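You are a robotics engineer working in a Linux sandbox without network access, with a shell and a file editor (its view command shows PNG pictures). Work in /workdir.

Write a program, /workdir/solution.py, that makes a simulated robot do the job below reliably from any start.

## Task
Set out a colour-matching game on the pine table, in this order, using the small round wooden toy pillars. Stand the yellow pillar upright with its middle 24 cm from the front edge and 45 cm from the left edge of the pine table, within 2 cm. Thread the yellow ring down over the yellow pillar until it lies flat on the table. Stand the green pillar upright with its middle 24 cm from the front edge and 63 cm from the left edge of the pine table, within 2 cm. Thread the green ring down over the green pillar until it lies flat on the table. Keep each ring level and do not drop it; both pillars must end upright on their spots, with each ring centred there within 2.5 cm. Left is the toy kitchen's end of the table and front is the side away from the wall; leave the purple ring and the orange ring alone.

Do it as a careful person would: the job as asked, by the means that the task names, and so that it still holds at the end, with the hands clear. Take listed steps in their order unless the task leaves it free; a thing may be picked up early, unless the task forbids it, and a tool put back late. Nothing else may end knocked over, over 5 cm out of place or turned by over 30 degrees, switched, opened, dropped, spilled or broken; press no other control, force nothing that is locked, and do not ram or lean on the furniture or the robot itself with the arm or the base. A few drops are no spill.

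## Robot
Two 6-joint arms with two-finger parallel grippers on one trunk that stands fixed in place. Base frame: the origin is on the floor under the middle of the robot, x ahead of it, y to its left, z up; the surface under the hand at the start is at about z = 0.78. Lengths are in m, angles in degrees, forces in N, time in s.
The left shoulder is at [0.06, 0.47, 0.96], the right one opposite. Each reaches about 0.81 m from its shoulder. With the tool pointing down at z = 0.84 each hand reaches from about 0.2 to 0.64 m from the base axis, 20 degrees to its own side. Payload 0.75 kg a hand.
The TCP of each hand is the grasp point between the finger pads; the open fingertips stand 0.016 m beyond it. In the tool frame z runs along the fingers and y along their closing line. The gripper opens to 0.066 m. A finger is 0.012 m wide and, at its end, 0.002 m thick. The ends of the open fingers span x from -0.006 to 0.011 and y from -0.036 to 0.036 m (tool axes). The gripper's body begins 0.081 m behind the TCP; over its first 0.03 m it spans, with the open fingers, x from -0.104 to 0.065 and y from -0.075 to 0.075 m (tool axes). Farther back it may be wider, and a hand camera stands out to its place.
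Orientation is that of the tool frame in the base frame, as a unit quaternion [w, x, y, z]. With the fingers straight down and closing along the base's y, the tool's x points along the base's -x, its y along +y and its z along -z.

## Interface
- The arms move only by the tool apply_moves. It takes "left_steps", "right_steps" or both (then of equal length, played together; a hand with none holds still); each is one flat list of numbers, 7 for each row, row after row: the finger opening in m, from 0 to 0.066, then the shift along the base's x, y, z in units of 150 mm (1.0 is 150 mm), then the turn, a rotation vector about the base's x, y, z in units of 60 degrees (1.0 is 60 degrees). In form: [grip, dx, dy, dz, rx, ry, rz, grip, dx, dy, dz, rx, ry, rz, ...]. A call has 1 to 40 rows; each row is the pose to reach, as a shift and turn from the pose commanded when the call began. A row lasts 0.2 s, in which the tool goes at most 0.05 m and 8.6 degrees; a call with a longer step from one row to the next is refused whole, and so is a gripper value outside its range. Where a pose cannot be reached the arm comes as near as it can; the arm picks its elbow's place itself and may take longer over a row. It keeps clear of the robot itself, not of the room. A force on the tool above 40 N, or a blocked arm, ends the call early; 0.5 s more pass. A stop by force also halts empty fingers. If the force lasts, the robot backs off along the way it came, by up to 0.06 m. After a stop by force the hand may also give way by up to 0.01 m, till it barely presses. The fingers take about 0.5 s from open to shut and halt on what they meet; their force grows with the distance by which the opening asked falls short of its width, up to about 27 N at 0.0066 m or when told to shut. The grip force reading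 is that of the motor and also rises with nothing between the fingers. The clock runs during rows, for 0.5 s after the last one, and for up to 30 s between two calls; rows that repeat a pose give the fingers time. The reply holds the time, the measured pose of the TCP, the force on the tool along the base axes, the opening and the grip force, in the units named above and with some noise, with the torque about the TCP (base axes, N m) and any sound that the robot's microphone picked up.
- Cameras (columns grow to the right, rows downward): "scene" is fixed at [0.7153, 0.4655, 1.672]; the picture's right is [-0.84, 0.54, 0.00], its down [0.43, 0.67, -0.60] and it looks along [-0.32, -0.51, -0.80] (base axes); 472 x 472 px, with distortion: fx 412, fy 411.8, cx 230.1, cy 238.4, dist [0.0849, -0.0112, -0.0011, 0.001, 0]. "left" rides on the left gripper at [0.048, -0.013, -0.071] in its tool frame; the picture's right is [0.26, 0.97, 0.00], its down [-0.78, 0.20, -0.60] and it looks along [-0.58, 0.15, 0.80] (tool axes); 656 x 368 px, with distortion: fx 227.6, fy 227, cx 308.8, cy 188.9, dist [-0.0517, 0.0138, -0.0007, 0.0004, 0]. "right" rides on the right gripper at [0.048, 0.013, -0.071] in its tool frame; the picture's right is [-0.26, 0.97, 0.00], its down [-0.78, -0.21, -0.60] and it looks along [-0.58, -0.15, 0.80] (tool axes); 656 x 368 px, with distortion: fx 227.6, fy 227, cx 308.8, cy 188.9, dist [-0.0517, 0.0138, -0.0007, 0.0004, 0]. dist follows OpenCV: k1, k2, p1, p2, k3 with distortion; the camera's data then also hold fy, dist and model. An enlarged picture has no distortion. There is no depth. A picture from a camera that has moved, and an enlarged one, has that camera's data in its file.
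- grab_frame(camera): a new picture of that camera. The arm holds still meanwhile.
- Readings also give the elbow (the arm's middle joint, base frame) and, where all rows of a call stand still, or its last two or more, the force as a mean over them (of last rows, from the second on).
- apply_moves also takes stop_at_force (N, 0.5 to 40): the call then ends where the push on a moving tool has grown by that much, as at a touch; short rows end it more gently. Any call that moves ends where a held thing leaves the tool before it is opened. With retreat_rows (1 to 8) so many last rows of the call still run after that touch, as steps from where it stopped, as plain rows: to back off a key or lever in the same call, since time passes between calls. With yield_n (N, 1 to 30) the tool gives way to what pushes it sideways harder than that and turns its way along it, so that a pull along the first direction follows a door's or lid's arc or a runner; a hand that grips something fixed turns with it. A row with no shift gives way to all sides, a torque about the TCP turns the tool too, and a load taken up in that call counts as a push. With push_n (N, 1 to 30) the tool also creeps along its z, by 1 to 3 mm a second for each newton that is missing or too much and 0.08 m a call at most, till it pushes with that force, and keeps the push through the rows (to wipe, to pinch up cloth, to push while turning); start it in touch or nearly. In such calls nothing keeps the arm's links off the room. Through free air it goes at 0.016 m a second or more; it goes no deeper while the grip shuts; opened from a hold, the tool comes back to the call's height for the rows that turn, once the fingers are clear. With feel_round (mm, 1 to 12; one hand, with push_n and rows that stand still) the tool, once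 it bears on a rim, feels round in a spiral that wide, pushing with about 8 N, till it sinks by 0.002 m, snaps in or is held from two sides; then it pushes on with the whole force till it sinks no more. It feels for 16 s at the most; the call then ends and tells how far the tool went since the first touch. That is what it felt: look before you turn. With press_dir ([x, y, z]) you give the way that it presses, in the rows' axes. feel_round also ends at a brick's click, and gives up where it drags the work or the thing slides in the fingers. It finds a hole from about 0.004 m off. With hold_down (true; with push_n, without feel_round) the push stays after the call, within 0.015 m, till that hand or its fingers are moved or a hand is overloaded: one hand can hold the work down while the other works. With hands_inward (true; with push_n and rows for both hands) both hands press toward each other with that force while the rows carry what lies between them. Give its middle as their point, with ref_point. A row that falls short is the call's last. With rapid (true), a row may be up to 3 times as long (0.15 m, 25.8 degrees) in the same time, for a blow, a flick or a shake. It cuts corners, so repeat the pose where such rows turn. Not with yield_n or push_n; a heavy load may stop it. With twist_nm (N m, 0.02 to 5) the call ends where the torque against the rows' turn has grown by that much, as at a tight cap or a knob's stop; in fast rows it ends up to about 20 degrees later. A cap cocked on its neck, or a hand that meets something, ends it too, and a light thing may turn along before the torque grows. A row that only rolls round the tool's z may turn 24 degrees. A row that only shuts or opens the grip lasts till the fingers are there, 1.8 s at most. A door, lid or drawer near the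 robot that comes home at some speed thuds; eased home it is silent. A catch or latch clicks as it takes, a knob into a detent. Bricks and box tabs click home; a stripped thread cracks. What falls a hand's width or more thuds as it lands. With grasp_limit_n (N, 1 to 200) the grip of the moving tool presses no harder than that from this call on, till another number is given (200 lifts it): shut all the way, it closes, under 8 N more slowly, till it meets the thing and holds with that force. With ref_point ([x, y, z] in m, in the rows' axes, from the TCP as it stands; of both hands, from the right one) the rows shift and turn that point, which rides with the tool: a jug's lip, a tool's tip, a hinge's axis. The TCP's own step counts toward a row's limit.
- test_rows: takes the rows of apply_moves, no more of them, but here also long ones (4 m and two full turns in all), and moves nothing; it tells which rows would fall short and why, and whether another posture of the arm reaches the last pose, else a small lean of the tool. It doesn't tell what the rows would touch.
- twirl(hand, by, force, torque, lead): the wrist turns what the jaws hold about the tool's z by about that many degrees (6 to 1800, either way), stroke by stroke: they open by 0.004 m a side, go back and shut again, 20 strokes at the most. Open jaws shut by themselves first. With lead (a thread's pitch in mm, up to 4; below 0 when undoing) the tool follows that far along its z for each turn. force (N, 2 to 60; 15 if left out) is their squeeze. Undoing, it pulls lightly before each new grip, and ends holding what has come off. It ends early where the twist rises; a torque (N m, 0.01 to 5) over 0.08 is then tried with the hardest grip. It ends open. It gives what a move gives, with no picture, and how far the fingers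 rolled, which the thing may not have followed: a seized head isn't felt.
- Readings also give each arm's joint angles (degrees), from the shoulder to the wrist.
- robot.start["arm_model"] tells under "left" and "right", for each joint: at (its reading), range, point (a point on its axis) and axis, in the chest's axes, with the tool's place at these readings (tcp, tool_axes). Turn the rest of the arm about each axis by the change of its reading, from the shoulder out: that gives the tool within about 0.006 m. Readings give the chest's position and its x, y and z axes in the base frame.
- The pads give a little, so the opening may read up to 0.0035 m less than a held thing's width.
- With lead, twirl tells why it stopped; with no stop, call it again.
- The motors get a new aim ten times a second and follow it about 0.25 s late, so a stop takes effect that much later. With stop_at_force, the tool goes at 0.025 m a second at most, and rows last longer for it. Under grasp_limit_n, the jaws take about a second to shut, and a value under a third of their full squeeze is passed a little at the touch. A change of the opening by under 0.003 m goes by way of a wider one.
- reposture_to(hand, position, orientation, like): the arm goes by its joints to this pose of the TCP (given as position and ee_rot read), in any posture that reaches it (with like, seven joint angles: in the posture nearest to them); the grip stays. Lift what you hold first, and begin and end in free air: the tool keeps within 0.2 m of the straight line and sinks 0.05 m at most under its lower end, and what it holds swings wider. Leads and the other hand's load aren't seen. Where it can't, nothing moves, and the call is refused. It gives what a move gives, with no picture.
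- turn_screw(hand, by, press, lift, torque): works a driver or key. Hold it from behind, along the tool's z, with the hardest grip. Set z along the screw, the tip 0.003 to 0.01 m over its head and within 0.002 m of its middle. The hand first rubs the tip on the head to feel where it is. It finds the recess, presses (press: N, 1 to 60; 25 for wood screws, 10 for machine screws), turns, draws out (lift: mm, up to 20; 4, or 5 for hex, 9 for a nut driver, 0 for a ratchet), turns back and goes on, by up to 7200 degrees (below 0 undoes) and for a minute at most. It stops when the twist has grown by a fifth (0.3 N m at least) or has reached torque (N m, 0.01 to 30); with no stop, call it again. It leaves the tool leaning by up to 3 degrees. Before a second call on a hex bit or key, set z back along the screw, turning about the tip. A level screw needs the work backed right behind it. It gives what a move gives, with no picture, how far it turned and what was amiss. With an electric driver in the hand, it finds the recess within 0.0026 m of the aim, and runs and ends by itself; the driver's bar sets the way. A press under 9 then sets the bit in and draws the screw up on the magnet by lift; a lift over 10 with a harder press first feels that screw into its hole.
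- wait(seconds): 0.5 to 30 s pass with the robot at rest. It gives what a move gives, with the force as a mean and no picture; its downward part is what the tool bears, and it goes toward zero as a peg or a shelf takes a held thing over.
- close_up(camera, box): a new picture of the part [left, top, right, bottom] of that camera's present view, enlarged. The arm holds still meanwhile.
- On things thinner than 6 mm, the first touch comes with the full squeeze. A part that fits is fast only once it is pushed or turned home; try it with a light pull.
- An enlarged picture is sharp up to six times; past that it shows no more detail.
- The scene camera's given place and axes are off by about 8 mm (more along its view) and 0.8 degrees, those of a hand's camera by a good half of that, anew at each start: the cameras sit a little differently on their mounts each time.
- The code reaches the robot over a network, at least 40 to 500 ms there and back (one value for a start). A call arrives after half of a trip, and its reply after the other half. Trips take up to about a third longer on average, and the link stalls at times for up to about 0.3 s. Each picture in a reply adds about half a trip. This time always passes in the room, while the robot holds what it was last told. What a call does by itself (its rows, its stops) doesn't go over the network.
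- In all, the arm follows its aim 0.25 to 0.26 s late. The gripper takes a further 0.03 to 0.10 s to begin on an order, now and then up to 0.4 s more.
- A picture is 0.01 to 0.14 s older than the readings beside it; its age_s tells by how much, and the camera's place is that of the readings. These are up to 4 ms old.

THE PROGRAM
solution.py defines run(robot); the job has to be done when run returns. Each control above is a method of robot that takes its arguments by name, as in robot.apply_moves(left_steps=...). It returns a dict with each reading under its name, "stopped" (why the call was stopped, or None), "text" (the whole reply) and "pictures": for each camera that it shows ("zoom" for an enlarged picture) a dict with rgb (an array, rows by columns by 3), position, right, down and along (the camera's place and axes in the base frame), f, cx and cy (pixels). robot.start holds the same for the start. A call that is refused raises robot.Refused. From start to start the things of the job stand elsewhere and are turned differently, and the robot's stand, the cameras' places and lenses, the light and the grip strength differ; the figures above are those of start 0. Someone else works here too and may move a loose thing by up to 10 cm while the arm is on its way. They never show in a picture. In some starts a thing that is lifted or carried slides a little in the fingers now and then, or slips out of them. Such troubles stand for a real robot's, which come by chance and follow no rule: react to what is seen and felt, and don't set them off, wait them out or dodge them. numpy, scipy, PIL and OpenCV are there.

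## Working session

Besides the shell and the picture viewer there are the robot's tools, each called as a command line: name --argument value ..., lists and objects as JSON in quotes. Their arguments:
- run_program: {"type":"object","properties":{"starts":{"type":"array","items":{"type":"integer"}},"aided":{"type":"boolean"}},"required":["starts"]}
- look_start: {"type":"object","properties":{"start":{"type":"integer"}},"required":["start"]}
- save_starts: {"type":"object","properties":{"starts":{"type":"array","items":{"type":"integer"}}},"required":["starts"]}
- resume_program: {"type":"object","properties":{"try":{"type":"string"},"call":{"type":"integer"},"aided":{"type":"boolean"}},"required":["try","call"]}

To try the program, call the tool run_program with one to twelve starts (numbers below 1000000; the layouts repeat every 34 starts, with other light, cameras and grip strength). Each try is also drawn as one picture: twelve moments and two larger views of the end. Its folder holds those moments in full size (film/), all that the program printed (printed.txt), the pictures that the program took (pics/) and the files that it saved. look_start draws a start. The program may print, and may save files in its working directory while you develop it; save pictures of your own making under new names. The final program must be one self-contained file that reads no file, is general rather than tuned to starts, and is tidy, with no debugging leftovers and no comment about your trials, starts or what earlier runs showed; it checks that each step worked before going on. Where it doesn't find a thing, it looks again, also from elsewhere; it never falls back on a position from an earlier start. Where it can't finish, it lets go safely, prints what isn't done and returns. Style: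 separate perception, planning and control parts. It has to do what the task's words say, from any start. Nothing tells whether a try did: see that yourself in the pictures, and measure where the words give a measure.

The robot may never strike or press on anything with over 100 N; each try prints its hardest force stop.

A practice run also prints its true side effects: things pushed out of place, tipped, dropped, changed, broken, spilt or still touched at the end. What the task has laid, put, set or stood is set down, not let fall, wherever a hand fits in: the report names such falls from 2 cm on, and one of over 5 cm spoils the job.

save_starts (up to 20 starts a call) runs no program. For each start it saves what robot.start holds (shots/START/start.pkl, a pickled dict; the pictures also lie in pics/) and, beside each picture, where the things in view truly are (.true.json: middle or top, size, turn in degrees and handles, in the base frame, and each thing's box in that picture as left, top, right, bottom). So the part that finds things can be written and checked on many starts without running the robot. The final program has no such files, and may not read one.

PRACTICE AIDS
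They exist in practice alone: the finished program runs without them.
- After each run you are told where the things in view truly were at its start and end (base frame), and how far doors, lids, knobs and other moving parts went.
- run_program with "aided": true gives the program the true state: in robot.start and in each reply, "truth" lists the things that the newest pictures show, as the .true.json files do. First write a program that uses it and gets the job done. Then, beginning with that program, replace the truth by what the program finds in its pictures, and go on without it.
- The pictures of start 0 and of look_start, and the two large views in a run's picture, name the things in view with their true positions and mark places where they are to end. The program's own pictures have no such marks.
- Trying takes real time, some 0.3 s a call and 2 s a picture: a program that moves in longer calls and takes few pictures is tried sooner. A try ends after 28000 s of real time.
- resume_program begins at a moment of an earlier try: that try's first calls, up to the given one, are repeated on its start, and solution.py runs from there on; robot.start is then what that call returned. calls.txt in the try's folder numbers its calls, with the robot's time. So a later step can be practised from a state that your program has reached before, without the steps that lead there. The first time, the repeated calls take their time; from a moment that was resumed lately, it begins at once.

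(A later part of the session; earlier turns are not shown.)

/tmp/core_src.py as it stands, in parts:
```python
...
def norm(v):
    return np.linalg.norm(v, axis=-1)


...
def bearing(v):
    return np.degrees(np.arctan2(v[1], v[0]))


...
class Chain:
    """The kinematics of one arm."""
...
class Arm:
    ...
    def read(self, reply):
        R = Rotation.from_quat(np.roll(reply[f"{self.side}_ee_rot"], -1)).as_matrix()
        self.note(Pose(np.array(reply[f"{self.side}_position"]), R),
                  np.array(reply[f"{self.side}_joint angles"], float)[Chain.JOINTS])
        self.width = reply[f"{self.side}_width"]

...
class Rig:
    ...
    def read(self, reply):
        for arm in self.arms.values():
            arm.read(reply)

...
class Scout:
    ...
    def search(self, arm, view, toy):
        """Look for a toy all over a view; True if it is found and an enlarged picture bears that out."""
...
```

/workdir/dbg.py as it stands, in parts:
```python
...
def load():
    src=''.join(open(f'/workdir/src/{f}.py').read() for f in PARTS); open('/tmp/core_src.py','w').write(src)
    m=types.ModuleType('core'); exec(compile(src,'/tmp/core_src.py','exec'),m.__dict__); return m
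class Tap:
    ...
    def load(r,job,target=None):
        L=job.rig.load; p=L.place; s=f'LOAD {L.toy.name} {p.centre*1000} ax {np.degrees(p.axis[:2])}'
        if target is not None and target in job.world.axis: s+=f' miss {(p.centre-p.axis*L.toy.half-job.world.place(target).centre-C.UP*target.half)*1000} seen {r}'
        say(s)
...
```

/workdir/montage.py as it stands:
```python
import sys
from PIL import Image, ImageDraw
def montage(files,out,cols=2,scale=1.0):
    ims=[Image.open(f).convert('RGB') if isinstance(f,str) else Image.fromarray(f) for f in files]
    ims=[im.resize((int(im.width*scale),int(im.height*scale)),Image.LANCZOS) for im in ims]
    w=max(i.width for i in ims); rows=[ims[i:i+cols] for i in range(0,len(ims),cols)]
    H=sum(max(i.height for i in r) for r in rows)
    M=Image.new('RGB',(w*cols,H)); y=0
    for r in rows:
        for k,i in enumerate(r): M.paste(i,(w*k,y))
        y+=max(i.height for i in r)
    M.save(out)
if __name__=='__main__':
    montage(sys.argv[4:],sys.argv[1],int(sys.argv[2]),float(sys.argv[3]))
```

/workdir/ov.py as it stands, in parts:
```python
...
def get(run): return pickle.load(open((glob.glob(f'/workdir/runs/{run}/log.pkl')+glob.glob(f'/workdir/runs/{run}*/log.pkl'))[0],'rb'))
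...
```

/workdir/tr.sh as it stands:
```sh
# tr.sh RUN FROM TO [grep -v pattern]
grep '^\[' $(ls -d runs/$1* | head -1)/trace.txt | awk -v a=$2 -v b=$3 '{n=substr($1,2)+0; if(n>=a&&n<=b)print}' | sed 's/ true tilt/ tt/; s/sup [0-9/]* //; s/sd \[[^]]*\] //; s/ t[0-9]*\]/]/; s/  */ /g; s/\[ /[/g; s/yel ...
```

```bash
cd /workdir && sh tr.sh 034_start6 41 58 | cut -c1-160; echo; sh tr.sh 034_start6 140 166 | cut -c1-180
```

```text
[41] see ypillar [438.7 165.2 812.5] ax [-0.1 0. ] hue 0.78 sh 0.85 d [0.4 -2.4 2.5] err [5. 2. 2.] tt 0
[41] == take yring
[42] move l [313.2 338.8 870. ] e [0.1 -2.1 0.9] r 0.4 w 65.9 F [10 -7 -4] | r [300. -399.3 1000. ] e [-0.7 -0.3 -0.8] r 0.2 w 65.9 F [-10 -2 -7]
[43] see yring [349.4 338.3 793.1] ax [0.3 0.8] hue 1.00 sh 0.84 d [0.5 -0.5 0.1] err [3. 3. 0.] tt 0
[44] move l [319.4 338.9 821. ] e [-0.1 1.1 -0.5] r 0.4 w 65.9 F [1 -1 7]
[45] see yring [349.4 340.1 793.5] ax [0.2 0.4] hue 1.00 sh 0.92 d [0.3 1.2 0.5] err [3. 5. 0.] tt 0
[46] move l [323.5 339.4 786. ] e [-1.1 1.4 -1.3] r 0.2 w 65.9 F [3 0 8]
[47] move l [323.5 339.4 786. ] e [-0.7 0.3 -1. ] r 0.3 w 65.9 F [-6 2 -4]
[48] see yring [348.7 340.1 793.4] ax [0.2 0.3] hue 0.79 sh 0.83 d [-0.2 0.7 0.4] err [3. 5. 0.] tt 0
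[49] move l [337.3 339.2 784.9] e [0.5 -1.2 0.4] r 0.4 w 65.9 F [-10 4 2]
[50] fingers left 0.0644 4.9
[51] fingers left 0.0533 32.4
[51] SETBACK the fingers have no good hold on the yring
[51] == let_go
[52] == lower
[53] move l [337.8 338.6 782.5] e [0.4 0.1 2.4] r 0.4 w 53.3 F [0 -3 15]
[53] == release
[53] put yring
[54] fingers left 0.0659 0.0
[55] move l [333.5 339.5 817.6] e [1.6 0.1 1. ] r 0.3 w 65.9 F [0 1 -10]
[56] move l [328.5 339.9 870. ] e [0.4 -0.9 1.2] r 0.3 w 65.9 F [0 1 -10]
[57] move l [329. 339. 871.2] e [0.7 -0.3 0.5] r 0.2 w 65.9 F [3 0 -4] | r [301.3 -399.3 1000.6] e [0.1 0. 0.1] r 0.0 w 65.9 F [-1 -2 -3]

[140] move l [362.1 -70.1 789.1] e [0.9 -1. 1.7] r 0.3 w 65.9 F [-8 14 -4] | r [372.5 -151.6 787.8] e [1. 0.7 0.5] r 0.8 w 65.5 F [0 -3 -2]
[141] move l [362.9 -71.1 790.8] e [1.6 -2.2 2.3] r 1.1 w 65.9 F [-5 12 -2] | r [373.4 -150.9 788.3] e [0.4 1.5 1.5] r 1.4 w 65.5 F [6 -4 -2]
[142] move l [364.5 -73.3 805.1] e [2.2 -3.7 4.5] r 1.5 w 65.9 F [0 6 -10] | r [373.8 -149.4 801.8] e [2.1 2.6 3.4] r 1.4 w 65.5 F [0 -6 -6]
[143] MISS gring
[143] see gring [374.7 -102.2 806.9] ax [8.8 -11.1] hue 0.67 sh 0.21 d [-2.1 7.5 -2.7] err [-1. 13. 14.] tt 0
[143] MISS gring
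[143] MISS gring
[143] MISS gring
[144] MISS gring
[144] MISS gring
[144] MISS gring
[144] MISS gring
[144] MISS gring
[144] LOAD gring [374.7 -102.2 806.9] ax [8.8 -11.1]
[144] == carry
[145] move l [381.3 -56.9 826. ] e [6.7 -4.2 13.5] r 2.3 w 65.9 F [7 -7 -2] | r [390.8 -125.2 836.7] e [6. -5.5 -1. ] r 2.7 w 65.5 F [-9 -22 0]
[145] == start_onto gpillar
[146] move l [388. -61.1 864. ] e [2.5 -3.8 12. ] r 2.3 w 65.9 F [-5 17 -6] | r [396.6 -130.1 874.7] e [4.5 -3.8 -2.8] r 2.3 w 65.5 F [1 -12 -11]
[147] MISS gring
[147] MISS gring
[147] MISS gring
[147] MISS gring
[147] MISS gring
[148] MISS gring
[148] MISS gring
[148] MISS gring
[148] MISS gring
[148] MISS gring
[148] LOAD gring [399.4 -89.6 874. ] ax [2.8 -11.6]
[149] move l [429.2 16.4 862. ] e [2.8 -3.3 10.7] r 2.3 w 65.9 F [8 -4 3] | r [440.2 -51.5 872.7] e [2.7 -5.7 -5. ] r 1.4 w 65.5 F [-12 -23 -4]
[150] MISS gring
[150] MISS gring
[150] MISS gring
[150] MISS gring
[150] MISS gring
[150] see gpillar [436.5 -7.5 813. ] ax [-0.4 0. ] hue 1.00 sh 0.91 d [-1.2 0.2 3. ] err [5. 5. 3.] tt 0
[151] MISS gring
[151] MISS gring
[151] MISS gring
[151] MISS gring
[151] MISS gring
[151] see gpillar [437.8 -7.6 809.4] ax [-0. -1.6] hue 1.00 sh 1.00 d [0.2 0.2 -0.6] err [6. 4. -1.] tt 0
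[151] LOAD gring [440.7 -11.9 868.9] ax [2.3 -11.1] miss [2.5 -1.6 16.1] seen False
[152] move l [429.4 16.9 854. ] e [5.6 -0.6 8.9] r 2.1 w 65.9 F [1 9 13] | r [440. -52.2 864.7] e [4.5 -2.5 -4.1] r 1.7 w 65.5 F [-1 -17 -2]
[153] MISS gring
[153] MISS gring
[153] MISS gring
[153] MISS gring
[153] MISS gring
[153] see gpillar [437.4 -6.5 811. ] ax [-0.6 0.4] hue 1.00 sh 0.94 d [-0.3 1.3 1. ] err [5. 6. 1.] tt 0
[154] MISS gring
[154] MISS gring
[154] MISS gring
[154] MISS gring
[154] MISS gring
[154] see gpillar [438. -8.2 809.6] ax [-0. -1.7] hue 1.00 sh 0.97 d [0.3 -0.5 -0.4] err [6. 4. -0.] tt 0
[154] LOAD gring [442.8 -9.6 861.2] ax [2.2 -10.4] miss [4.6 0.5 8.4] seen False
[155] move l [429.9 17.1 854. ] e [1.8 0.3 3.5] r 1.3 w 65.9 F [1 6 10] | r [439.4 -52.2 864.7] e [1.7 -4.6 -6.7] r 1.5 w 65.5 F [15 -2 -13]
[156] MISS gring
[156] MISS gring
[156] MISS gring
[156] MISS gring
[156] MISS gring
[156] see gpillar [437. -7. 811.] ax [-0.4 0.3] hue 1.00 sh 0.94 d [-0.8 0.8 1. ] err [5. 5. 1.] tt 0
[157] MISS gring
[157] MISS gring
[157] MISS gring
[157] MISS gring
[157] MISS gring
[157] see gpillar [437.7 -8. 809.3] ax [-0.1 -1.8] hue 1.00 sh 0.98 d [0. -0.2 -0.7] err [6. 4. -1.] tt 0
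[157] LOAD gring [439.8 -10.3 856.8] ax [1.9 -8.4] miss [1.7 -0.6 4. ] seen False
[158] move l [429.9 18.9 853.7] e [-3. 1. -4.9] r 0.7 w 65.9 F [2 1 7] | r [439.2 -54.1 865. ] e [-0.1 0.8 0.9] r 0.9 w 65.5 F [14 3 -8]
[159] MISS gring
[159] MISS gring
[159] MISS gring
[159] MISS gring
[159] MISS gring
[159] see gpillar [436.9 -6.9 810.5] ax [-1.3 0.6] hue 1.00 sh 0.85 d [-0.8 0.9 0.5] err [5. 5. 1.] tt 0
[160] MISS gring
[160] MISS gring
[160] MISS gring
[160] MISS gring
[160] MISS gring
[160] see gpillar [437.9 -7.4 809.3] ax [-0.2 -1.5] hue 1.00 sh 1.00 d [0.3 0.4 -0.7] err [6. 5. -1.] tt 0
[160] LOAD gring [436.2 -7.8 854.6] ax [0. 4.1] miss [-1.4 -0.9 1.6] seen False
[161] move l [428.3 19. 853.5] e [-0.2 0.6 -2.2] r 0.7 w 65.9 F [7 -2 -3] | r [440.7 -54.3 865.2] e [1.1 2.4 6.1] r 0.6 w 65.5 F [-14 -18 -2]
[162] MISS gring
[162] MISS gring
[162] MISS gring
[162] MISS gring
[162] MISS gring
[162] see gpillar [436.7 -6.7 811.2] ax [-0.6 0.4] hue 1.00 sh 0.93 d [-0.9 1.1 1.2] err [5. 5. 1.] tt 0
[163] MISS gring
[163] MISS gring
[163] MISS gring
[163] MISS gring
[163] MISS gring
[163] see gpillar [437.2 -8.1 809.8] ax [-0.3 -1.5] hue 1.00 sh 1.00 d [-0.3 -0.3 -0.2] err [5. 4. -0.] tt 0
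[163] LOAD gring [438.1 -7. 858. ] ax [-0.5 6.1] miss [0.8 -0.5 5. ] seen False
[163] SETBACK the gpillar is not seen on its spot
[163] == let_go
[165] move l [428. 19.8 860.5] e [1.1 -1.2 3. ] r 1.2 w 65.9 F [-3 10 -5] | r [442.3 -51.1 880.3] e [1.1 0.6 3.2] r 0.6 w 65.5 F [-1 -9 -12]
[166] move l [340. 21. 860.5] e [3.1 -1. 0.6] r 0.8 w 65.9 F [7 -1 -2] | r [354.3 -48. 880.5] e [2.6 -1.3 1.1] r 1.0 w 65.5 F [11 -2 -8]
[166] == lower
```

```bash
cd /workdir && sh tr.sh 034_start6 127 140 | cut -c1-180; python3 - <<'EOF'
import ov
log,fits=ov.get('034_start6')
print([i for i in range(125,150) if log[i][2].get('pictures') and log[i][0]!='apply_moves'])
EOF
```

```text
[127] see gpillar [439.7 -8.9 810.3] ax [-0. 0.] hue 1.00 sh 0.89 d [0.2 0.3 0.3] err [8. 3. 0.] tt 0
[127] == take gring
[128] move l [340.3 -23.4 870. ] e [0.1 -1.5 1. ] r 0.1 w 65.9 F [-7 12 2] | r [363.4 -199. 870. ] e [-0.8 0.3 -0.4] r 0.2 w 65.5 F [11 7 -5]
[129] see gring [376.5 -108.6 791.8] ax [-0.4 -0.3] hue 1.00 sh 0.74 d [1.2 -0.4 -1.2] err [9. 3. -1.] tt 0
[129] see gpillar [438. -7.5 811. ] ax [0.9 -0.7] hue 1.00 sh 0.90 d [-1.9 1.4 1. ] err [6. 4. 1.] tt 0
[130] see yring [444.4 164. 791.1] ax [0.3 0. ] hue 0.93 sh 0.63 d [3.8 -1.3 -1.9] err [8. 4. -2.] tt 0
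[130] see gring [373.7 -109.2 793.5] ax [-0.4 0.2] hue 1.00 sh 0.81 d [-2. -0.4 0.5] err [6. 3. 1.] tt 0
[130] see ypillar [440.1 161.6 816.3] ax [-2.5 1.9] hue 0.79 sh 0.84 d [0.1 -4.5 6.3] err [5. 1. 6.] tt 0
[130] put ypillar
[130] REJECTED
[130] see gpillar [438.2 -8.3 810.8] ax [-0.2 1.7] hue 1.00 sh 0.87 d [0.1 -0. 0.8] err [6. 4. 1.] tt 0
[131] move l [350.1 -49.7 821. ] e [0.8 1.2 -1. ] r 0.3 w 65.9 F [-8 16 4] | r [366.1 -171.1 821. ] e [0. -0.9 0.1] r 0.3 w 65.5 F [-10 -8 4]
[132] see gring [375.5 -108.7 792. ] ax [-0.4 -0.1] hue 0.92 sh 0.88 d [1.1 -0.4 -1. ] err [8. 3. -1.] tt 0
[133] see gring [374. -108.8 793.1] ax [-0.3 0.2] hue 0.94 sh 0.89 d [-0.5 -0.3 0.1] err [6. 3. 0.] tt 0
[134] move l [356.7 -65.8 791. ] e [1.2 -0.7 0.5] r 0.1 w 65.9 F [-8 16 5] | r [368.3 -154.1 791. ] e [0.9 -1.1 -0.5] r 0.4 w 65.5 F [-8 -7 6]
[135] move l [356.7 -65.8 791. ] e [-0.6 1.2 0.2] r 0.3 w 65.9 F [3 -6 -8] | r [368.3 -154.1 791. ] e [-1.7 -1.3 -1.7] r 0.3 w 65.5 F [3 3 -1]
[136] move l [356.7 -65.8 791. ] e [0.8 0.7 -1.3] r 0.4 w 65.9 F [-10 17 3] | r [368.3 -154.1 791. ] e [-0.1 -0.1 -0.4] r 0.1 w 65.5 F [-6 -4 -1]
[137] see gring [374.9 -108.1 792.5] ax [-0.2 -0.1] hue 0.86 sh 0.74 d [0.6 0.2 -0.5] err [7. 4. -1.] tt 0
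[138] see gring [374.3 -109. 793. ] ax [-0.1 0.1] hue 0.92 sh 0.91 d [-0.1 -0.5 -0. ] err [6. 3. -0.] tt 0
[139] move l [360.5 -73.2 790.3] e [1.6 3.1 -1.2] r 0.9 w 65.9 F [-13 26 3] | r [370.2 -146.6 790.5] e [2.3 -5. -2.6] r 1.2 w 65.5 F [-10 -15 5]
[140] move l [362.1 -70.1 789.1] e [0.9 -1. 1.7] r 0.3 w 65.9 F [-8 14 -4] | r [372.5 -151.6 787.8] e [1. 0.7 0.5] r 0.8 w 65.5 F [0 -3 -2]
[127, 129, 130, 132, 133, 137, 138, 143, 144, 147, 148]
```

```bash
cd /workdir && python3 ov.py 034_start6 2 1 137 138 143 144 147r 148r 150r 151r
```

```text
(no output)
```

View /workdir/view/m.png

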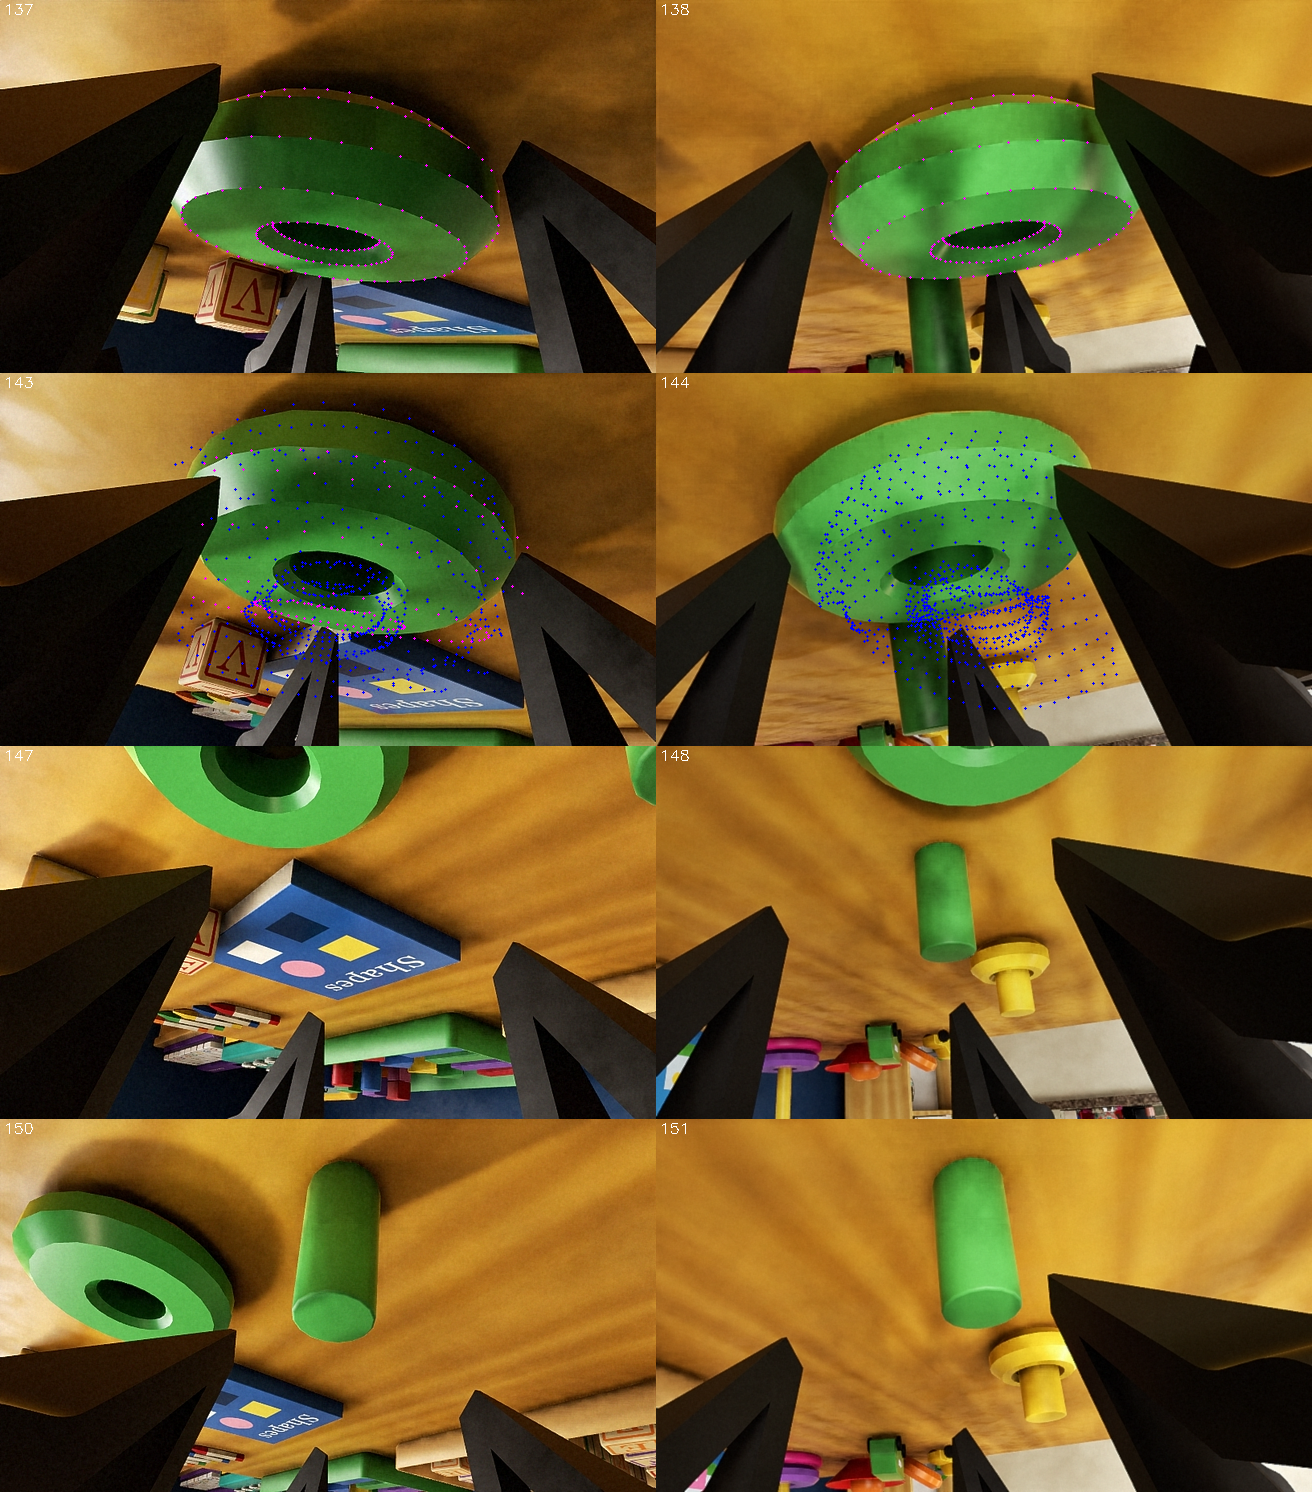

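```bash
cd /workdir && cat > q7.py <<'EOF'
"""two-hand takes: fingertip heights and spacing through nudge, squeezes, lift"""
import sys,glob,re,numpy as np
np.set_printoptions(precision=1,suppress=True)
for f in sorted(sum([glob.glob(f'runs/{a}*/trace.txt') for a in sys.argv[1:]],[])):
    L=open(f).read().splitlines()
    for i,l in enumerate(L):
        if '== take green ring' in l:
            j=i+1; M=[]; fits=[]
            while j<len(L) and '== ' not in L[j]:
                if ' move l' in L[j] and '|' in L[j]: M.append(L[j]); fits=[]
                if 'see green ring' in L[j]: fits.append(re.search(r'sh (\S+)',L[j]).group(1)+' '+re.search(r'err (\[.*?\])',L[j]).group(1).replace(' ','')[-5:] if 'err' in L[j] else '')
                j+=1
            if len(M)<6: continue
            P=[]
            for m in M[-5:]:
                v=[np.array(x.split(),float) for x in re.findall(r'\[([^\]t]*)\]',m)]
                P.append((v[0]+v[1],v[3]+v[4]))
            P=np.array(P)
            print(f.split('/')[1].replace('start',''),l.split()[0][1:],'sp',np.linalg.norm(P[:,0]-P[:,1],axis=1),'zl',P[:,0,2]-780,'zr',P[:,1,2]-780,*fits[:2])
EOF
python3 q7.py 033 034
```

```text
033_14 91 sp [90.2 76.8 73.4 70.9 70. ] zl [12.1 12.1 13.2 15.  40.9] zr [10.   8.8  9.4 10.  17.5] 0.79 .-0.] 0.68 .-0.]
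033_16 105 sp [92.5 76.5 75.5 74.7 73.6] zl [10.5  9.5 10.  10.7 26.3] zr [12.1 11.4 11.7 11.8 24.2] 0.82 4.0.] 0.82 .-1.]
033_19 122 sp [92.3 77.1 73.1 70.5 69.8] zl [10.   8.3  8.9 10.1 22.1] zr [10.8 10.2 11.3 12.5 24.1] 0.82 .-1.] 0.68 1.0.]
033_2 149 sp [92.4 78.1 74.  72.8 72.8] zl [11.1 10.6 11.3 12.1 25.9] zr [10.  10.6 11.1 12.  22.7] 0.58 1.0.] 0.75 1.1.]
033_7 136 sp [93.1 76.9 73.9 73.5 72.1] zl [11.6 12.  13.5 13.8 31.6] zr [11.8 10.8 11.7 12.1 21.7] 0.77 1.1.] 0.91 0.1.]
034_1 100 sp [92.5 76.2 74.6 74.1 73.5] zl [10.4  9.6 11.1 14.6 35. ] zr [11.9  9.3  9.4  9.5 19.2] 0.52 3.0.] 0.53 3.0.]
034_11 94 sp [91.  76.5 74.2 72.9 72.6] zl [10.2  9.   9.8 10.1 25.8] zr [10.2 10.  10.6 11.  21.8] 0.86 .-0.] 0.75 4.0.]
034_15 108 sp [90.8 77.2 75.9 72.7 71.3] zl [11.5 12.2 13.  14.4 30.5] zr [10.4  9.7 10.5 11.8 24.4] 0.80 .-0.] 0.77 0.0.]
034_17 116 sp [88.7 82.5 80.7 77.5 72. ] zl [11.5 10.  10.6 12.1 30.3] zr [10.8  9.5 10.  11.1 29.7]
034_17 170 sp [90.7 81.3 81.  78.8 73.5] zl [10.  10.7 11.2 12.7 28.8] zr [ 9.9  9.1  9.7 10.7 27.7] 0.30 2.6.] 0.81 5.0.]
034_17 238 sp [92.5 81.  81.2 79.2 76.2] zl [11.7 10.1 10.2 11.4 26.4] zr [ 9.7  9.   9.2  9.8 25.2]
034_17 378 sp [87.6 74.7 74.  73.4 73.3] zl [ 9.8  8.3  8.5  9.3 22.6] zr [ 9.5 10.2 10.6 11.  21.7] 0.75 5.0.] 0.75 .-0.]
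034_20 115 sp [92.6 76.1 74.6 73.4 72.4] zl [ 9.5 10.5 13.4 16.  36.2] zr [11.1 10.8 10.8 11.2 22.6] 0.82 .-0.] 0.78 .-0.]
034_3 104 sp [91.6 75.7 74.7 73.6 72.8] zl [10.7 10.7 11.4 12.2 28.8] zr [10.4  9.4  9.8 10.  21.2] 0.82 2.0.] 0.79 1.0.]
034_6 127 sp [89.7 82.2 80.5 76.7 70.5] zl [ 9.7  9.1 10.8 13.1 29.6] zr [10.6  7.9  8.3  9.8 25.2] 0.21 .14.]
034_6 198 sp [94.2 78.8 78.2 76.  74.8] zl [11.2  9.4 10.3 11.1 25.2] zr [11.2  8.3  8.7  9.7 22.8] 0.78 .-1.] 0.88 .-0.]
034_8 110 sp [93.2 76.8 72.4 71.3 70.2] zl [11.4 11.8 13.4 14.2 36. ] zr [10.3  9.6 10.4 10.9 20.1] 0.88 4.0.] 0.79 3.0.]
```

```bash
cd /workdir && cat > q8.py <<'EOF'
"""two-hand takes: ring yaw against hands' bearing"""
import sys,glob,re,numpy as np,pickle
np.set_printoptions(precision=1,suppress=True)
R=[]
for f in sorted(sum([glob.glob(f'runs/{a}*/trace.txt') for a in sys.argv[1:]],[])):
    L=open(f).read().splitlines(); log=None
    for i,l in enumerate(L):
        if '== take green ring' in l:
            j=i+1; M=[]
            while j<len(L) and '== ' not in L[j]:
                if ' move l' in L[j] and '|' in L[j]: M.append(L[j])
                j+=1
            if len(M)<6: continue
            log=log or pickle.load(open(f.replace('trace.txt','log.pkl'),'rb'))[0]
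            P=[]
            for m in M[-5:]:
                v=[np.array(x.split(),float) for x in re.findall(r'\[([^\]t]*)\]',m)]
                P.append((v[0]+v[1],v[3]+v[4]))
            P=np.array(P); c=int(M[-4].split()[0][1:])
            def yaw(rng):
                for k in rng:
                    for t in log[k][2].get('truth') or []:
                        if log[k][2].get('pictures') and t['name']=='stacking ring' and t['size'][0]>.09: return t
            a=yaw(range(c-1,0,-1)); b=yaw(range(c+4,len(log)))
            key=[k for k in a if 'turn' in k or 'yaw' in k][0]
            d=P[1,0]-P[1,1]; be=np.degrees(np.arctan2(d[1],d[0])); d=P[4,0]-P[4,1]; be2=np.degrees(np.arctan2(d[1],d[0]))
            R.append((f.split('/')[1].replace('start',''),a[key]-be,b[key]-be2,np.linalg.norm(P[:,0]-P[:,1],axis=1)[1:]))
for per in (45,36,30,22.5,20,18,15):
    x=np.array([r[1] for r in R])*2*np.pi/per; y=np.array([r[3][0] for r in R]); A=np.c_[np.cos(x),np.sin(x),np.ones(len(x))]
    c=np.linalg.lstsq(A,y,rcond=None)[0]; print(per,c,(y-A@c).std().round(2),y.std().round(2))
for r in sorted(R,key=lambda r:r[1]%30): print(r[0],f'{r[1]%30:.0f} -> {r[2]%30:.0f}',r[3])
EOF
python3 q8.py 031 032 033 034
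```

```text
45 [ 0.4 -0.8 77.8] 2.0 2.07
36 [-0.1 -0.2 77.9] 2.07 2.07
30 [-0.1 -0.3 77.9] 2.06 2.07
22.5 [-0.3  0.5 77.8] 2.03 2.07
20 [-0.7 -0.2 77.8] 2.01 2.07
18 [-0.2 -1.3 78. ] 1.92 2.07
15 [-0.  -0.2 77.9] 2.07 2.07
031_4 1 -> 1 [77.2 75.1 72.5 71.5]
034_17 2 -> 1 [74.7 74.  73.4 73.3]
031_13 3 -> 11 [75.5 73.7 73.5 73.5]
032_5 5 -> 5 [76.  75.  74.3 73. ]
034_17 5 -> 7 [82.5 80.7 77.5 72. ]
034_3 6 -> 4 [75.7 74.7 73.6 72.8]
033_19 8 -> 7 [77.1 73.1 70.5 69.8]
031_10 8 -> 3 [78.2 75.5 74.3 72.4]
032_12 8 -> 6 [80.2 75.7 74.4 74. ]
033_2 8 -> 3 [78.1 74.  72.8 72.8]
032_2 9 -> 13 [76.  74.3 73.4 73. ]
034_15 13 -> 14 [77.2 75.9 72.7 71.3]
032_24 15 -> 15 [77.8 75.9 75.2 74.3]
031_13 17 -> 19 [80.2 80.2 79.5 78. ]
033_7 18 -> 16 [76.9 73.9 73.5 72.1]
031_9 19 -> 20 [77.6 74.9 72.  70.9]
034_6 20 -> 20 [78.8 78.2 76.  74.8]
033_16 21 -> 20 [76.5 75.5 74.7 73.6]
032_16 22 -> 21 [80.2 76.  75.6 75.2]
033_14 26 -> 24 [76.8 73.4 70.9 70. ]
034_8 26 -> 26 [76.8 72.4 71.3 70.2]
034_1 27 -> 24 [76.2 74.6 74.1 73.5]
032_14 27 -> 27 [77.4 72.  70.5 69.7]
034_17 27 -> 28 [81.3 81.  78.8 73.5]
034_6 29 -> 29 [82.2 80.5 76.7 70.5]
034_17 29 -> 1 [81.  81.2 79.2 76.2]
034_20 29 -> 27 [76.1 74.6 73.4 72.4]
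034_11 29 -> 29 [76.5 74.2 72.9 72.6]
```

```bash
cd /workdir && cat > q9.py <<'EOF'
"""two-hand takes: leans and spacing"""
import sys,glob,re,numpy as np,pickle,dbg
C=dbg.load()
np.set_printoptions(precision=1,suppress=True)
R=[]
for f in sorted(sum([glob.glob(f'runs/{a}*/trace.txt') for a in sys.argv[1:]],[])):
    L=open(f).read().splitlines(); log=None
    for i,l in enumerate(L):
        if '== take green ring' in l:
            j=i+1; M=[]
            while j<len(L) and '== ' not in L[j]:
                if ' move l' in L[j] and '|' in L[j]: M.append(L[j])
                j+=1
            if len(M)<6: continue
            if not log: log,fits=pickle.load(open(f.replace('trace.txt','log.pkl'),'rb')); sn=pickle.load(open(f.replace('trace.txt','snaps.pkl'),'rb'))
            P=[]
            for m in M[-5:]:
                v=[np.array(x.split(),float) for x in re.findall(r'\[([^\]t]*)\]',m)]
                P.append((v[0]+v[1],v[3]+v[4]))
            P=np.array(P); c=int(M[-4].split()[0][1:]); d=pickle.loads(sn[int(l.split()[0][1:])])
            out=[]
            for k,side in enumerate(('left','right')):
                ch=C.Chain(d['start'],side); e=d['x'][12*k:12*k+6]+d['x'][12*k+6:12*k+12]
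                q=np.array(log[c][2][side+'_joint angles'])[C.Chain.JOINTS]; T=ch.tcp(q+e); T0=ch.tcp(q)
                out.append((np.degrees(np.arccos(-T.R[2,2])),np.degrees(np.arccos(-T0.R[2,2])),C.bearing(T.R[:,0]),P[1,k]/1000+T.R@[-.108,0,-.111]))
            R.append((np.linalg.norm(P[:,0]-P[:,1],axis=1)[1:],f.split('/')[1].replace('start',''),out,(P[1,0]-P[1,1])/np.linalg.norm(P[1,0]-P[1,1])))
for sp,n,o,u in sorted(R,key=lambda r:r[0][2]):
    g=(o[0][3]-o[1][3])*1000
    print(n,sp,'lean %.0f %.0f read %.0f %.0f'%(o[0][0],o[1][0],o[0][1],o[1][1]),'bear %.0f %.0f'%(o[0][2],o[1][2]+180),'gap %.0f side %.0f dz %.0f'%(g@u,np.cross(u,g)[2],g[2]))
EOF
python3 q9.py 031 032 033 034
```

```text
033_19 [77.1 73.1 70.5 69.8] lean 30 30 read 29 27 bear 121 106 gap 0 side -2 dz -2
032_14 [77.4 72.  70.5 69.7] lean 34 30 read 34 31 bear 121 105 gap 12 side 2 dz 4
033_14 [76.8 73.4 70.9 70. ] lean 38 30 read 38 31 bear 128 105 gap 23 side 3 dz 7
034_8 [76.8 72.4 71.3 70.2] lean 34 38 read 34 39 bear 113 98 gap 33 side -4 dz 1
031_9 [77.6 74.9 72.  70.9] lean 31 29 read 29 30 bear 120 108 gap 2 side -2 dz 3
031_4 [77.2 75.1 72.5 71.5] lean 30 30 read 29 30 bear 120 106 gap 0 side -0 dz -0
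034_15 [77.2 75.9 72.7 71.3] lean 30 30 read 30 28 bear 113 98 gap -0 side -2 dz 2
033_2 [78.1 74.  72.8 72.8] lean 30 30 read 32 31 bear 90 91 gap 2 side -1 dz 0
034_11 [76.5 74.2 72.9 72.6] lean 38 30 read 37 32 bear 114 98 gap 22 side 0 dz 3
034_17 [74.7 74.  73.4 73.3] lean 29 38 read 28 35 bear 135 105 gap 19 side -6 dz -6
034_20 [76.1 74.6 73.4 72.4] lean 34 34 read 34 33 bear 113 98 gap 20 side 1 dz -0
032_2 [76.  74.3 73.4 73. ] lean 30 30 read 32 31 bear 90 91 gap 0 side -1 dz -1
031_13 [75.5 73.7 73.5 73.5] lean 30 30 read 30 30 bear 89 91 gap -2 side 0 dz -1
033_7 [76.9 73.9 73.5 72.1] lean 30 29 read 29 31 bear 97 98 gap -2 side -0 dz 2
034_3 [75.7 74.7 73.6 72.8] lean 30 29 read 30 27 bear 113 98 gap -0 side -1 dz 2
034_1 [76.2 74.6 74.1 73.5] lean 38 29 read 38 29 bear 113 97 gap 20 side 3 dz 5
032_5 [76.  75.  74.3 73. ] lean 34 30 read 34 30 bear 120 106 gap 11 side -1 dz 4
031_10 [78.2 75.5 74.3 72.4] lean 30 29 read 32 30 bear 121 108 gap 1 side -2 dz 1
032_12 [80.2 75.7 74.4 74. ] lean 30 30 read 28 30 bear 120 105 gap 4 side 0 dz 0
033_16 [76.5 75.5 74.7 73.6] lean 34 30 read 36 29 bear 120 105 gap 12 side 1 dz 0
032_24 [77.8 75.9 75.2 74.3] lean 34 30 read 34 30 bear 120 106 gap 13 side -1 dz 3
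032_16 [80.2 76.  75.6 75.2] lean 30 30 read 32 29 bear 120 105 gap 5 side 2 dz 0
034_6 [78.8 78.2 76.  74.8] lean 29 30 read 30 31 bear 112 106 gap -1 side 1 dz 1
034_6 [82.2 80.5 76.7 70.5] lean 29 29 read 30 30 bear 113 81 gap 5 side 1 dz 1
034_17 [82.5 80.7 77.5 72. ] lean 29 30 read 27 29 bear 113 82 gap 7 side -1 dz 0
034_17 [81.3 81.  78.8 73.5] lean 29 30 read 27 28 bear 112 98 gap 3 side 2 dz 1
034_17 [81.  81.2 79.2 76.2] lean 29 30 read 27 28 bear 112 98 gap 3 side -0 dz 1
031_13 [80.2 80.2 79.5 78. ] lean 30 29 read 29 28 bear 105 108 gap 2 side -4 dz 6
```

```bash
cd /workdir && cat q4.py; sh tr.sh 034_start17 186 212 | grep -v MISS | cut -c1-170
```

```text
import dbg,pickle,glob,numpy as np,json,time
C=dbg.load()
np.set_printoptions(precision=3)
ring=C.Toy('green','ring',.0487,.026); pil=C.Toy('green','pillar',.01475,.06); yr=C.Toy('yellow','ring',.0348,.026); yp=C.Toy('yellow','pillar',.01475,.06)
for n in (4,5,14,16,24,0,12,2,6,7,19,21,26):
    st=pickle.load(open(f'shots/{n}/start.pkl','rb'))
    T=json.load(open(glob.glob(f'shots/{n}/pics/*scene.true.json')[0])); T=T if isinstance(T,list) else T.get('things',T)
    tx,ty,_=[t for t in T if t['name']=='pine table'][0]['top']; g=[np.array(t['centre']) for t in T if t['name']=='stacking ring' and t['size'][0]>.09 and t['centre'][0]<.6][0]
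    w=C.World({s:C.Chain(st,s) for s in ('left','right')},[ring,pil,yr,yp]); P=C.Planner(w); gx,gy=tx+.013,ty+.18
    w.put(pil,C.Place(np.array([gx,gy,0]),C.UP)); w.put(yr,C.Place(np.array([gx,gy+.18,0]),C.UP)); w.put(yp,C.Place(np.array([gx,gy+.18,0]),C.UP))
    s=f'{n} goal {gx:.2f} {gy:.3f}'
    for start in (g,np.array([gx-.0885,gy,.793])):
        t=time.time(); O=P.two_handed(ring,pil,start); s+=f"  || {C.DBG['cost']:.1f} t{time.time()-t:.1f}"
        for o in O:
            wr=lambda p:C.norm(p.p-.216*p.R[:,2]-w.chains[o.side].shoulder); e=C.shifted(o.pose,np.array([gx,gy,.793])-start)
            s+=f' | {C.bearing(o.pose.R[:,0]):.0f} {C.angle(o.pose.R[:,2],-C.UP):.0f} r{wr(o.pose):.3f} {wr(C.shifted(e,C.UP*.065)):.3f} room {C.clearance(e.p+C.Fingers(.066).hull()@e.R.T,P.toys(ring))*1000:.0f}'
    print(s)
[186] move l [394.5 -36.8 804.6] e [2.1 -3.4 4.2] r 1.4 w 66.0 F [0 6 -11] | r [414.9 -112.8 802.8] e [0.2 1.5 4.9] r 0.7 w 65.6 F [7 -3 -8]
[187] see gring [406.1 -71.3 809.1] ax [0. 4.5] hue 0.60 sh 0.30 d [-4. 0.9 -0.2] err [-3. -2. 6.] tt 0
[188] see gring [411.4 -73.7 804.3] ax [-0.2 0.1] hue 1.00 sh 0.81 d [5.1 -2.5 -5.3] err [2. -5. 0.] tt 0
[188] LOAD gring [408.7 -72.5 806.7] ax [-0.1 2.3]
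[188] == carry
[189] move l [397.1 -41.1 809. ] e [3.8 0.9 2.8] r 0.8 w 66.0 F [-16 31 -1] | r [415.7 -111.3 805.6] e [5.3 -1.6 2.7] r 1.3 w 65.6 F [7 -11 6]
[189] == start_onto gpillar
[190] move l [400.9 -40.3 871. ] e [2.5 -1.8 2.2] r 0.7 w 66.0 F [-3 12 -10] | r [421. -112.9 867.5] e [1.8 -0.7 2.6] r 1.2 w 65.6 F [11 -5 -5]
[192] LOAD gring [415.8 -74.5 870.4] ax [-0.4 1. ]
[193] move l [471.9 -36.4 869. ] e [3.7 0. 4.3] r 1.2 w 66.0 F [-20 28 -2] | r [491.6 -107.1 865.6] e [3.6 -1.9 3.5] r 1.0 w 65.6 F [-14 -18 2]
[194] see gpillar [485.3 -70.9 808.2] ax [-0.2 -0.1] hue 1.00 sh 0.68 d [1.2 -2.8 -1.8] err [3. -9. -2.] tt 0
[195] see gpillar [484.3 -69.3 811.2] ax [-0.7 0.5] hue 1.00 sh 0.88 d [0.2 -1.1 1.2] err [2. -7. 1.] tt 0
[195] LOAD gring [487.9 -69. 869. ] ax [0.1 0.1] miss [4. -0.7 16. ] seen False
[196] move l [471.5 -35.9 861. ] e [3.7 -0.5 3. ] r 0.9 w 66.0 F [-3 13 3] | r [491.4 -108.2 857.5] e [3.4 -2.9 2.6] r 0.9 w 65.6 F [6 -10 6]
[197] see gpillar [484.6 -70.2 807.4] ax [-0.1 0.1] hue 1.00 sh 0.75 d [0.8 -1.9 -2.6] err [3. -8. -3.] tt 0
[198] see gpillar [483.8 -69.4 810.8] ax [-0.7 0.2] hue 1.00 sh 0.85 d [0. -1. 0.8] err [2. -7. 1.] tt 0
[198] LOAD gring [487.2 -70.5 859.7] ax [-0. -0.7] miss [3.6 -1.8 6.7] seen False
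[199] move l [471.4 -35.2 861.1] e [2.1 -0.4 1.7] r 0.6 w 66.0 F [15 -10 -4] | r [491.2 -109.2 857.5] e [2. -2. 0.8] r 0.3 w 65.6 F [-12 -21 1]
[200] see gpillar [484.8 -70.2 807.6] ax [0.1 -0.3] hue 1.00 sh 0.74 d [1.2 -1.7 -2.4] err [3. -8. -2.] tt 0
[201] see gpillar [483.4 -68.7 810.2] ax [-0.4 0.2] hue 1.00 sh 0.88 d [-0.3 -0.1 0.2] err [1. -7. 0.] tt 0
[201] LOAD gring [485.7 -69.9 858.2] ax [-0.2 -0.4] miss [2.2 -1.3 5.2] seen False
[202] move l [471.1 -35.1 861.1] e [1.4 -0.6 2.1] r 0.6 w 66.0 F [8 -3 -5] | r [491.4 -109.5 857.5] e [1.9 -0.7 0.9] r 0.6 w 65.6 F [-7 -17 4]
[203] see gpillar [484.7 -70.1 808.1] ax [-0.2 0.1] hue 1.00 sh 0.79 d [1.1 -1.5 -1.9] err [3. -8. -2.] tt 0
[204] see gpillar [483.5 -69.1 810.6] ax [-0.4 0.4] hue 1.00 sh 0.89 d [-0.1 -0.5 0.6] err [2. -7. 1.] tt 0
[204] LOAD gring [485.3 -69.3 858.8] ax [0.2 -0.9] miss [1.7 -0.5 5.8] seen False
[205] move l [470.6 -35.4 861.1] e [1.1 0.2 1.3] r 0.7 w 66.0 F [18 -10 -2] | r [491.9 -109.3 857.5] e [2. -1.3 -0. ] r 0.4 w 65.6 F [-8 -17 3]
[206] see gpillar [484.4 -70. 808.1] ax [-0.1 0. ] hue 1.00 sh 0.77 d [0.9 -1.4 -1.9] err [2. -8. -2.] tt 0
[207] see gpillar [483.6 -69.3 810.6] ax [-0.4 0.2] hue 1.00 sh 0.88 d [0. -0.6 0.6] err [2. -7. 1.] tt 0
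[207] LOAD gring [485. -69. 857.7] ax [0.3 -0.7] miss [1.5 -0.1 4.7] seen False
[207] SETBACK the gpillar is not seen on its spot
[207] == let_go
[209] move l [471.4 -34.7 871.9] e [0.7 -0.8 1.3] r 0.2 w 66.0 F [9 -3 -5] | r [493.9 -110.1 866.6] e [0.4 -1.3 1.3] r 0.3 w 65.6 F [3 -9 -8]
[210] move l [384.6 -33.9 871.9] e [-0. 0.7 -0.5] r 0.3 w 66.0 F [11 -9 -3] | r [406.8 -109.7 866.6] e [-0.6 2.5 0.4] r 0.6 w 65.6 F [18 1 -3]
[210] == lower
[211] move l [384.9 -34.7 855. ] e [1.9 0.5 2.9] r 0.3 w 66.0 F [-1 7 6] | r [406.5 -108.8 851.4] e [0.3 1.1 1.9] r 0.5 w 65.6 F [4 -9 6]
```

```bash
cd /workdir && sh tr.sh 034_start6 59 77 | grep "yring\|fingers\|move" | cut -c1-150; grep -h "fingers left 0.0[456].* [123][0-9]\.[0-9]$" runs/03[1-4]*/trace.txt | awk '{printf "%s/%s ", $5*1000,$6}'; echo; python3 - <<'EOF'
import glob,re,numpy as np
S={}
for f in sorted(glob.glob('/workdir/runs/03[1-4]*/trace.txt')):
    L=open(f).read().splitlines()
    for i,l in enumerate(L):
        if ' LOAD ' in l:
            name=' '.join(l.split()[3:5]); j=i-1; best={}
            while ' see ' in L[j] or 'MISS' in L[j] or 'put' in L[j] or 'REJ' in L[j]:
                if ' see '+name in L[j] and 'err' in L[j]:
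                    c=L[j].split()[0]; sh=float(re.search(r'sh (\S+)',L[j]).group(1)); e=np.array(re.search(r'err \[(.*?)\]',L[j]).group(1).split(),float)
                    if sh>best.get(c,(0,))[0]: best[c]=(sh,e[2],f.split('/')[3],c)
                j-=1
            S.setdefault(name,[]).extend(best.values())
for n,v in S.items():
    v=sorted(v); print(n,len(v),[(a,b,c[:3]+c[9:],d[1:]) for a,b,c,d in v[:12]])
EOF
```

```text
[60] move l [374. 299.8 1094.8] e [-0.6 -0.4 0. ] r 0.5 w 65.9 F [-10 6 -9] | r [378.7 -149. 1090.7] e [-0.1 -0.5 -1.5] r 0.2 w 65.9 F [-12 -14 -12]
[62] see yring [363.4 333.8 794.1] ax [-0.9 0.9] hue 1.00 sh 0.43 d [13.8 -5.7 1.1] err [3. -0. 1.] tt 0
[62] see yring [361.7 329.9 799.3] ax [0.9 0. ] hue 1.00 sh 0.35 d [-0.9 -6.7 6.3] err [2. -4. 6.] tt 0
[63] move l [280.6 427.4 1078.2] e [0.5 -2.2 1.7] r 0.4 w 65.9 F [10 -4 5] | r [283.6 -157. 1072.7] e [0.6 -0.5 0.9] r 0.3 w 65.9 F [12 14 7]
[65] see yring [363.4 334.5 790.8] ax [0.2 0.4] hue 0.86 sh 0.46 d [0.7 -1.8 -2.2] err [3. 1. -2.] tt 0
[65] see yring [363.2 332.5 795.5] ax [-0.6 0.1] hue 1.00 sh 0.37 d [0.1 -4.6 2.5] err [3. -2. 3.] tt 0
[65] == take yring
[66] move l [327.5 337.2 870. ] e [-0.2 -0.7 0.8] r 0.3 w 65.9 F [3 0 6] | r [300. -399.3 1000. ] e [1.7 -0.7 1.8] r 0.3 w 65.9 F [11 5 5]
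[67] see yring [363.5 339.4 792.7] ax [0.2 0.4] hue 1.00 sh 0.83 d [0.3 2.3 -0.3] err [3. 5. -0.] tt 0
[68] move l [333.7 337.5 821. ] e [-1.3 0.7 -0.3] r 0.3 w 65.9 F [2 -1 6]
[69] see yring [363.6 338.8 793.3] ax [0.2 0.5] hue 1.00 sh 0.90 d [0.2 1.4 0.3] err [4. 5. 0.] tt 0
[70] move l [338.2 337.9 786. ] e [-1.9 1.1 -1.3] r 0.6 w 65.9 F [1 -1 5]
[71] move l [338.2 337.9 786. ] e [0.4 -0.3 -0.6] r 0.4 w 65.9 F [7 -5 -7]
[72] see yring [363.4 338.5 793. ] ax [0.1 0.3] hue 0.80 sh 0.83 d [-0.2 0.6 0. ] err [3. 5. 0.] tt 0
[73] move l [353.1 337.3 785.4] e [0.1 0.3 -0.2] r 0.2 w 65.9 F [-11 3 1]
[74] fingers left 0.0651 7.0
[75] fingers left 0.0607 32.8
[76] move l [354.8 338.2 797.6] e [0.3 1. 0.2] r 0.2 w 60.7 F [-1 1 -11]
[77] see yring [370.8 339.3 805.6] ax [-0.4 -0.3] hue 1.00 sh 0.88 d [6.8 0.1 0.4] err [4. 4. 1.] tt 1
[77] LOAD yring [370.8 339.3 805.6] ax [-0.4 -0.3]
63.4/30.9 63.8/29.5 63.8/30.1 63.2/24.8 61.3/26.3 64.2/30.6 61.6/26.9 63.3/31.2 62.8/20.2 64.4/32.3 64/31.0 63/20.1 63.2/27.0 63.3/31.6 63.9/20.6 62.2/30.2 64.6/32.6 63.9/22.3 64.3/23.7 63.8/32.7 63.6/25.4 58.2/31.9 63.9/23.8 63.6/20.1 63.8/23.6 53.3/32.4 60.7/32.8 64.2/32.3 
yellow pillar 54 [(0.59, np.float64(1.0), '0314', '31'), (0.65, np.float64(-1.0), '0319', '31'), (0.65, np.float64(0.0), '0314', '27'), (0.66, np.float64(0.0), '03110', '33'), (0.68, np.float64(1.0), '03113', '30'), (0.69, np.float64(2.0), '03216', '31'), (0.7, np.float64(-1.0), '03412', '37'), (0.7, np.float64(-0.0), '03411', '31'), (0.71, np.float64(0.0), '03224', '28'), (0.71, np.float64(-0.0), '03224', '32'), (0.71, np.float64(-0.0), '03312', '29'), (0.72, np.float64(-1.0), '0348', '35')]
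yellow ring 341 [(0.25, np.float64(-1.0), '03110', '59'), (0.64, np.float64(-1.0), '0332', '68'), (0.65, np.float64(-1.0), '0341', '72'), (0.65, np.float64(-1.0), '03417', '64'), (0.66, np.float64(-1.0), '03319', '74'), (0.66, np.float64(-0.0), '03316', '59'), (0.66, np.float64(0.0), '03411', '63'), (0.67, np.float64(-1.0), '03314', '64'), (0.67, np.float64(-1.0), '0346', '98'), (0.67, np.float64(0.0), '0319', '66'), (0.72, np.float64(-1.0), '0343', '74'), (0.72, np.float64(-0.0), '0348', '81')]
green pillar 41 [(0.68, np.float64(0.0), '0314', '129'), (0.69, np.float64(1.0), '03113', '151'), (0.69, np.float64(1.0), '03113', '155'), (0.69, np.float64(1.0), '0319', '92'), (0.7, np.float64(0.0), '0314', '125'), (0.7, np.float64(-0.0), '03420', '84'), (0.7, np.float64(0.0), '03420', '90'), (0.7, np.float64(-0.0), '0348', '105'), (0.7, np.float64(1.0), '03224', '83'), (0.71, np.float64(0.0), '0332', '93'), (0.72, np.float64(0.0), '03110', '81'), (0.72, np.float64(0.0), '03216', '88')]
green ring 782 [(0.19, np.float64(23.0), '03417', '218'), (0.21, np.float64(14.0), '0346', '143'), (0.3, np.float64(6.0), '03417', '187'), (0.43, np.float64(1.0), '03420', '156'), (0.44, np.float64(2.0), '03420', '171'), (0.45, np.float64(1.0), '03420', '150'), (0.47, np.float64(1.0), '0332', '136'), (0.48, np.float64(0.0), '03113', '318'), (0.48, np.float64(0.0), '03113', '328'), (0.49, np.float64(4.0), '03113', '277'), (0.5, np.float64(1.0), '03420', '162'), (0.5, np.float64(2.0), '03420', '159')]
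```

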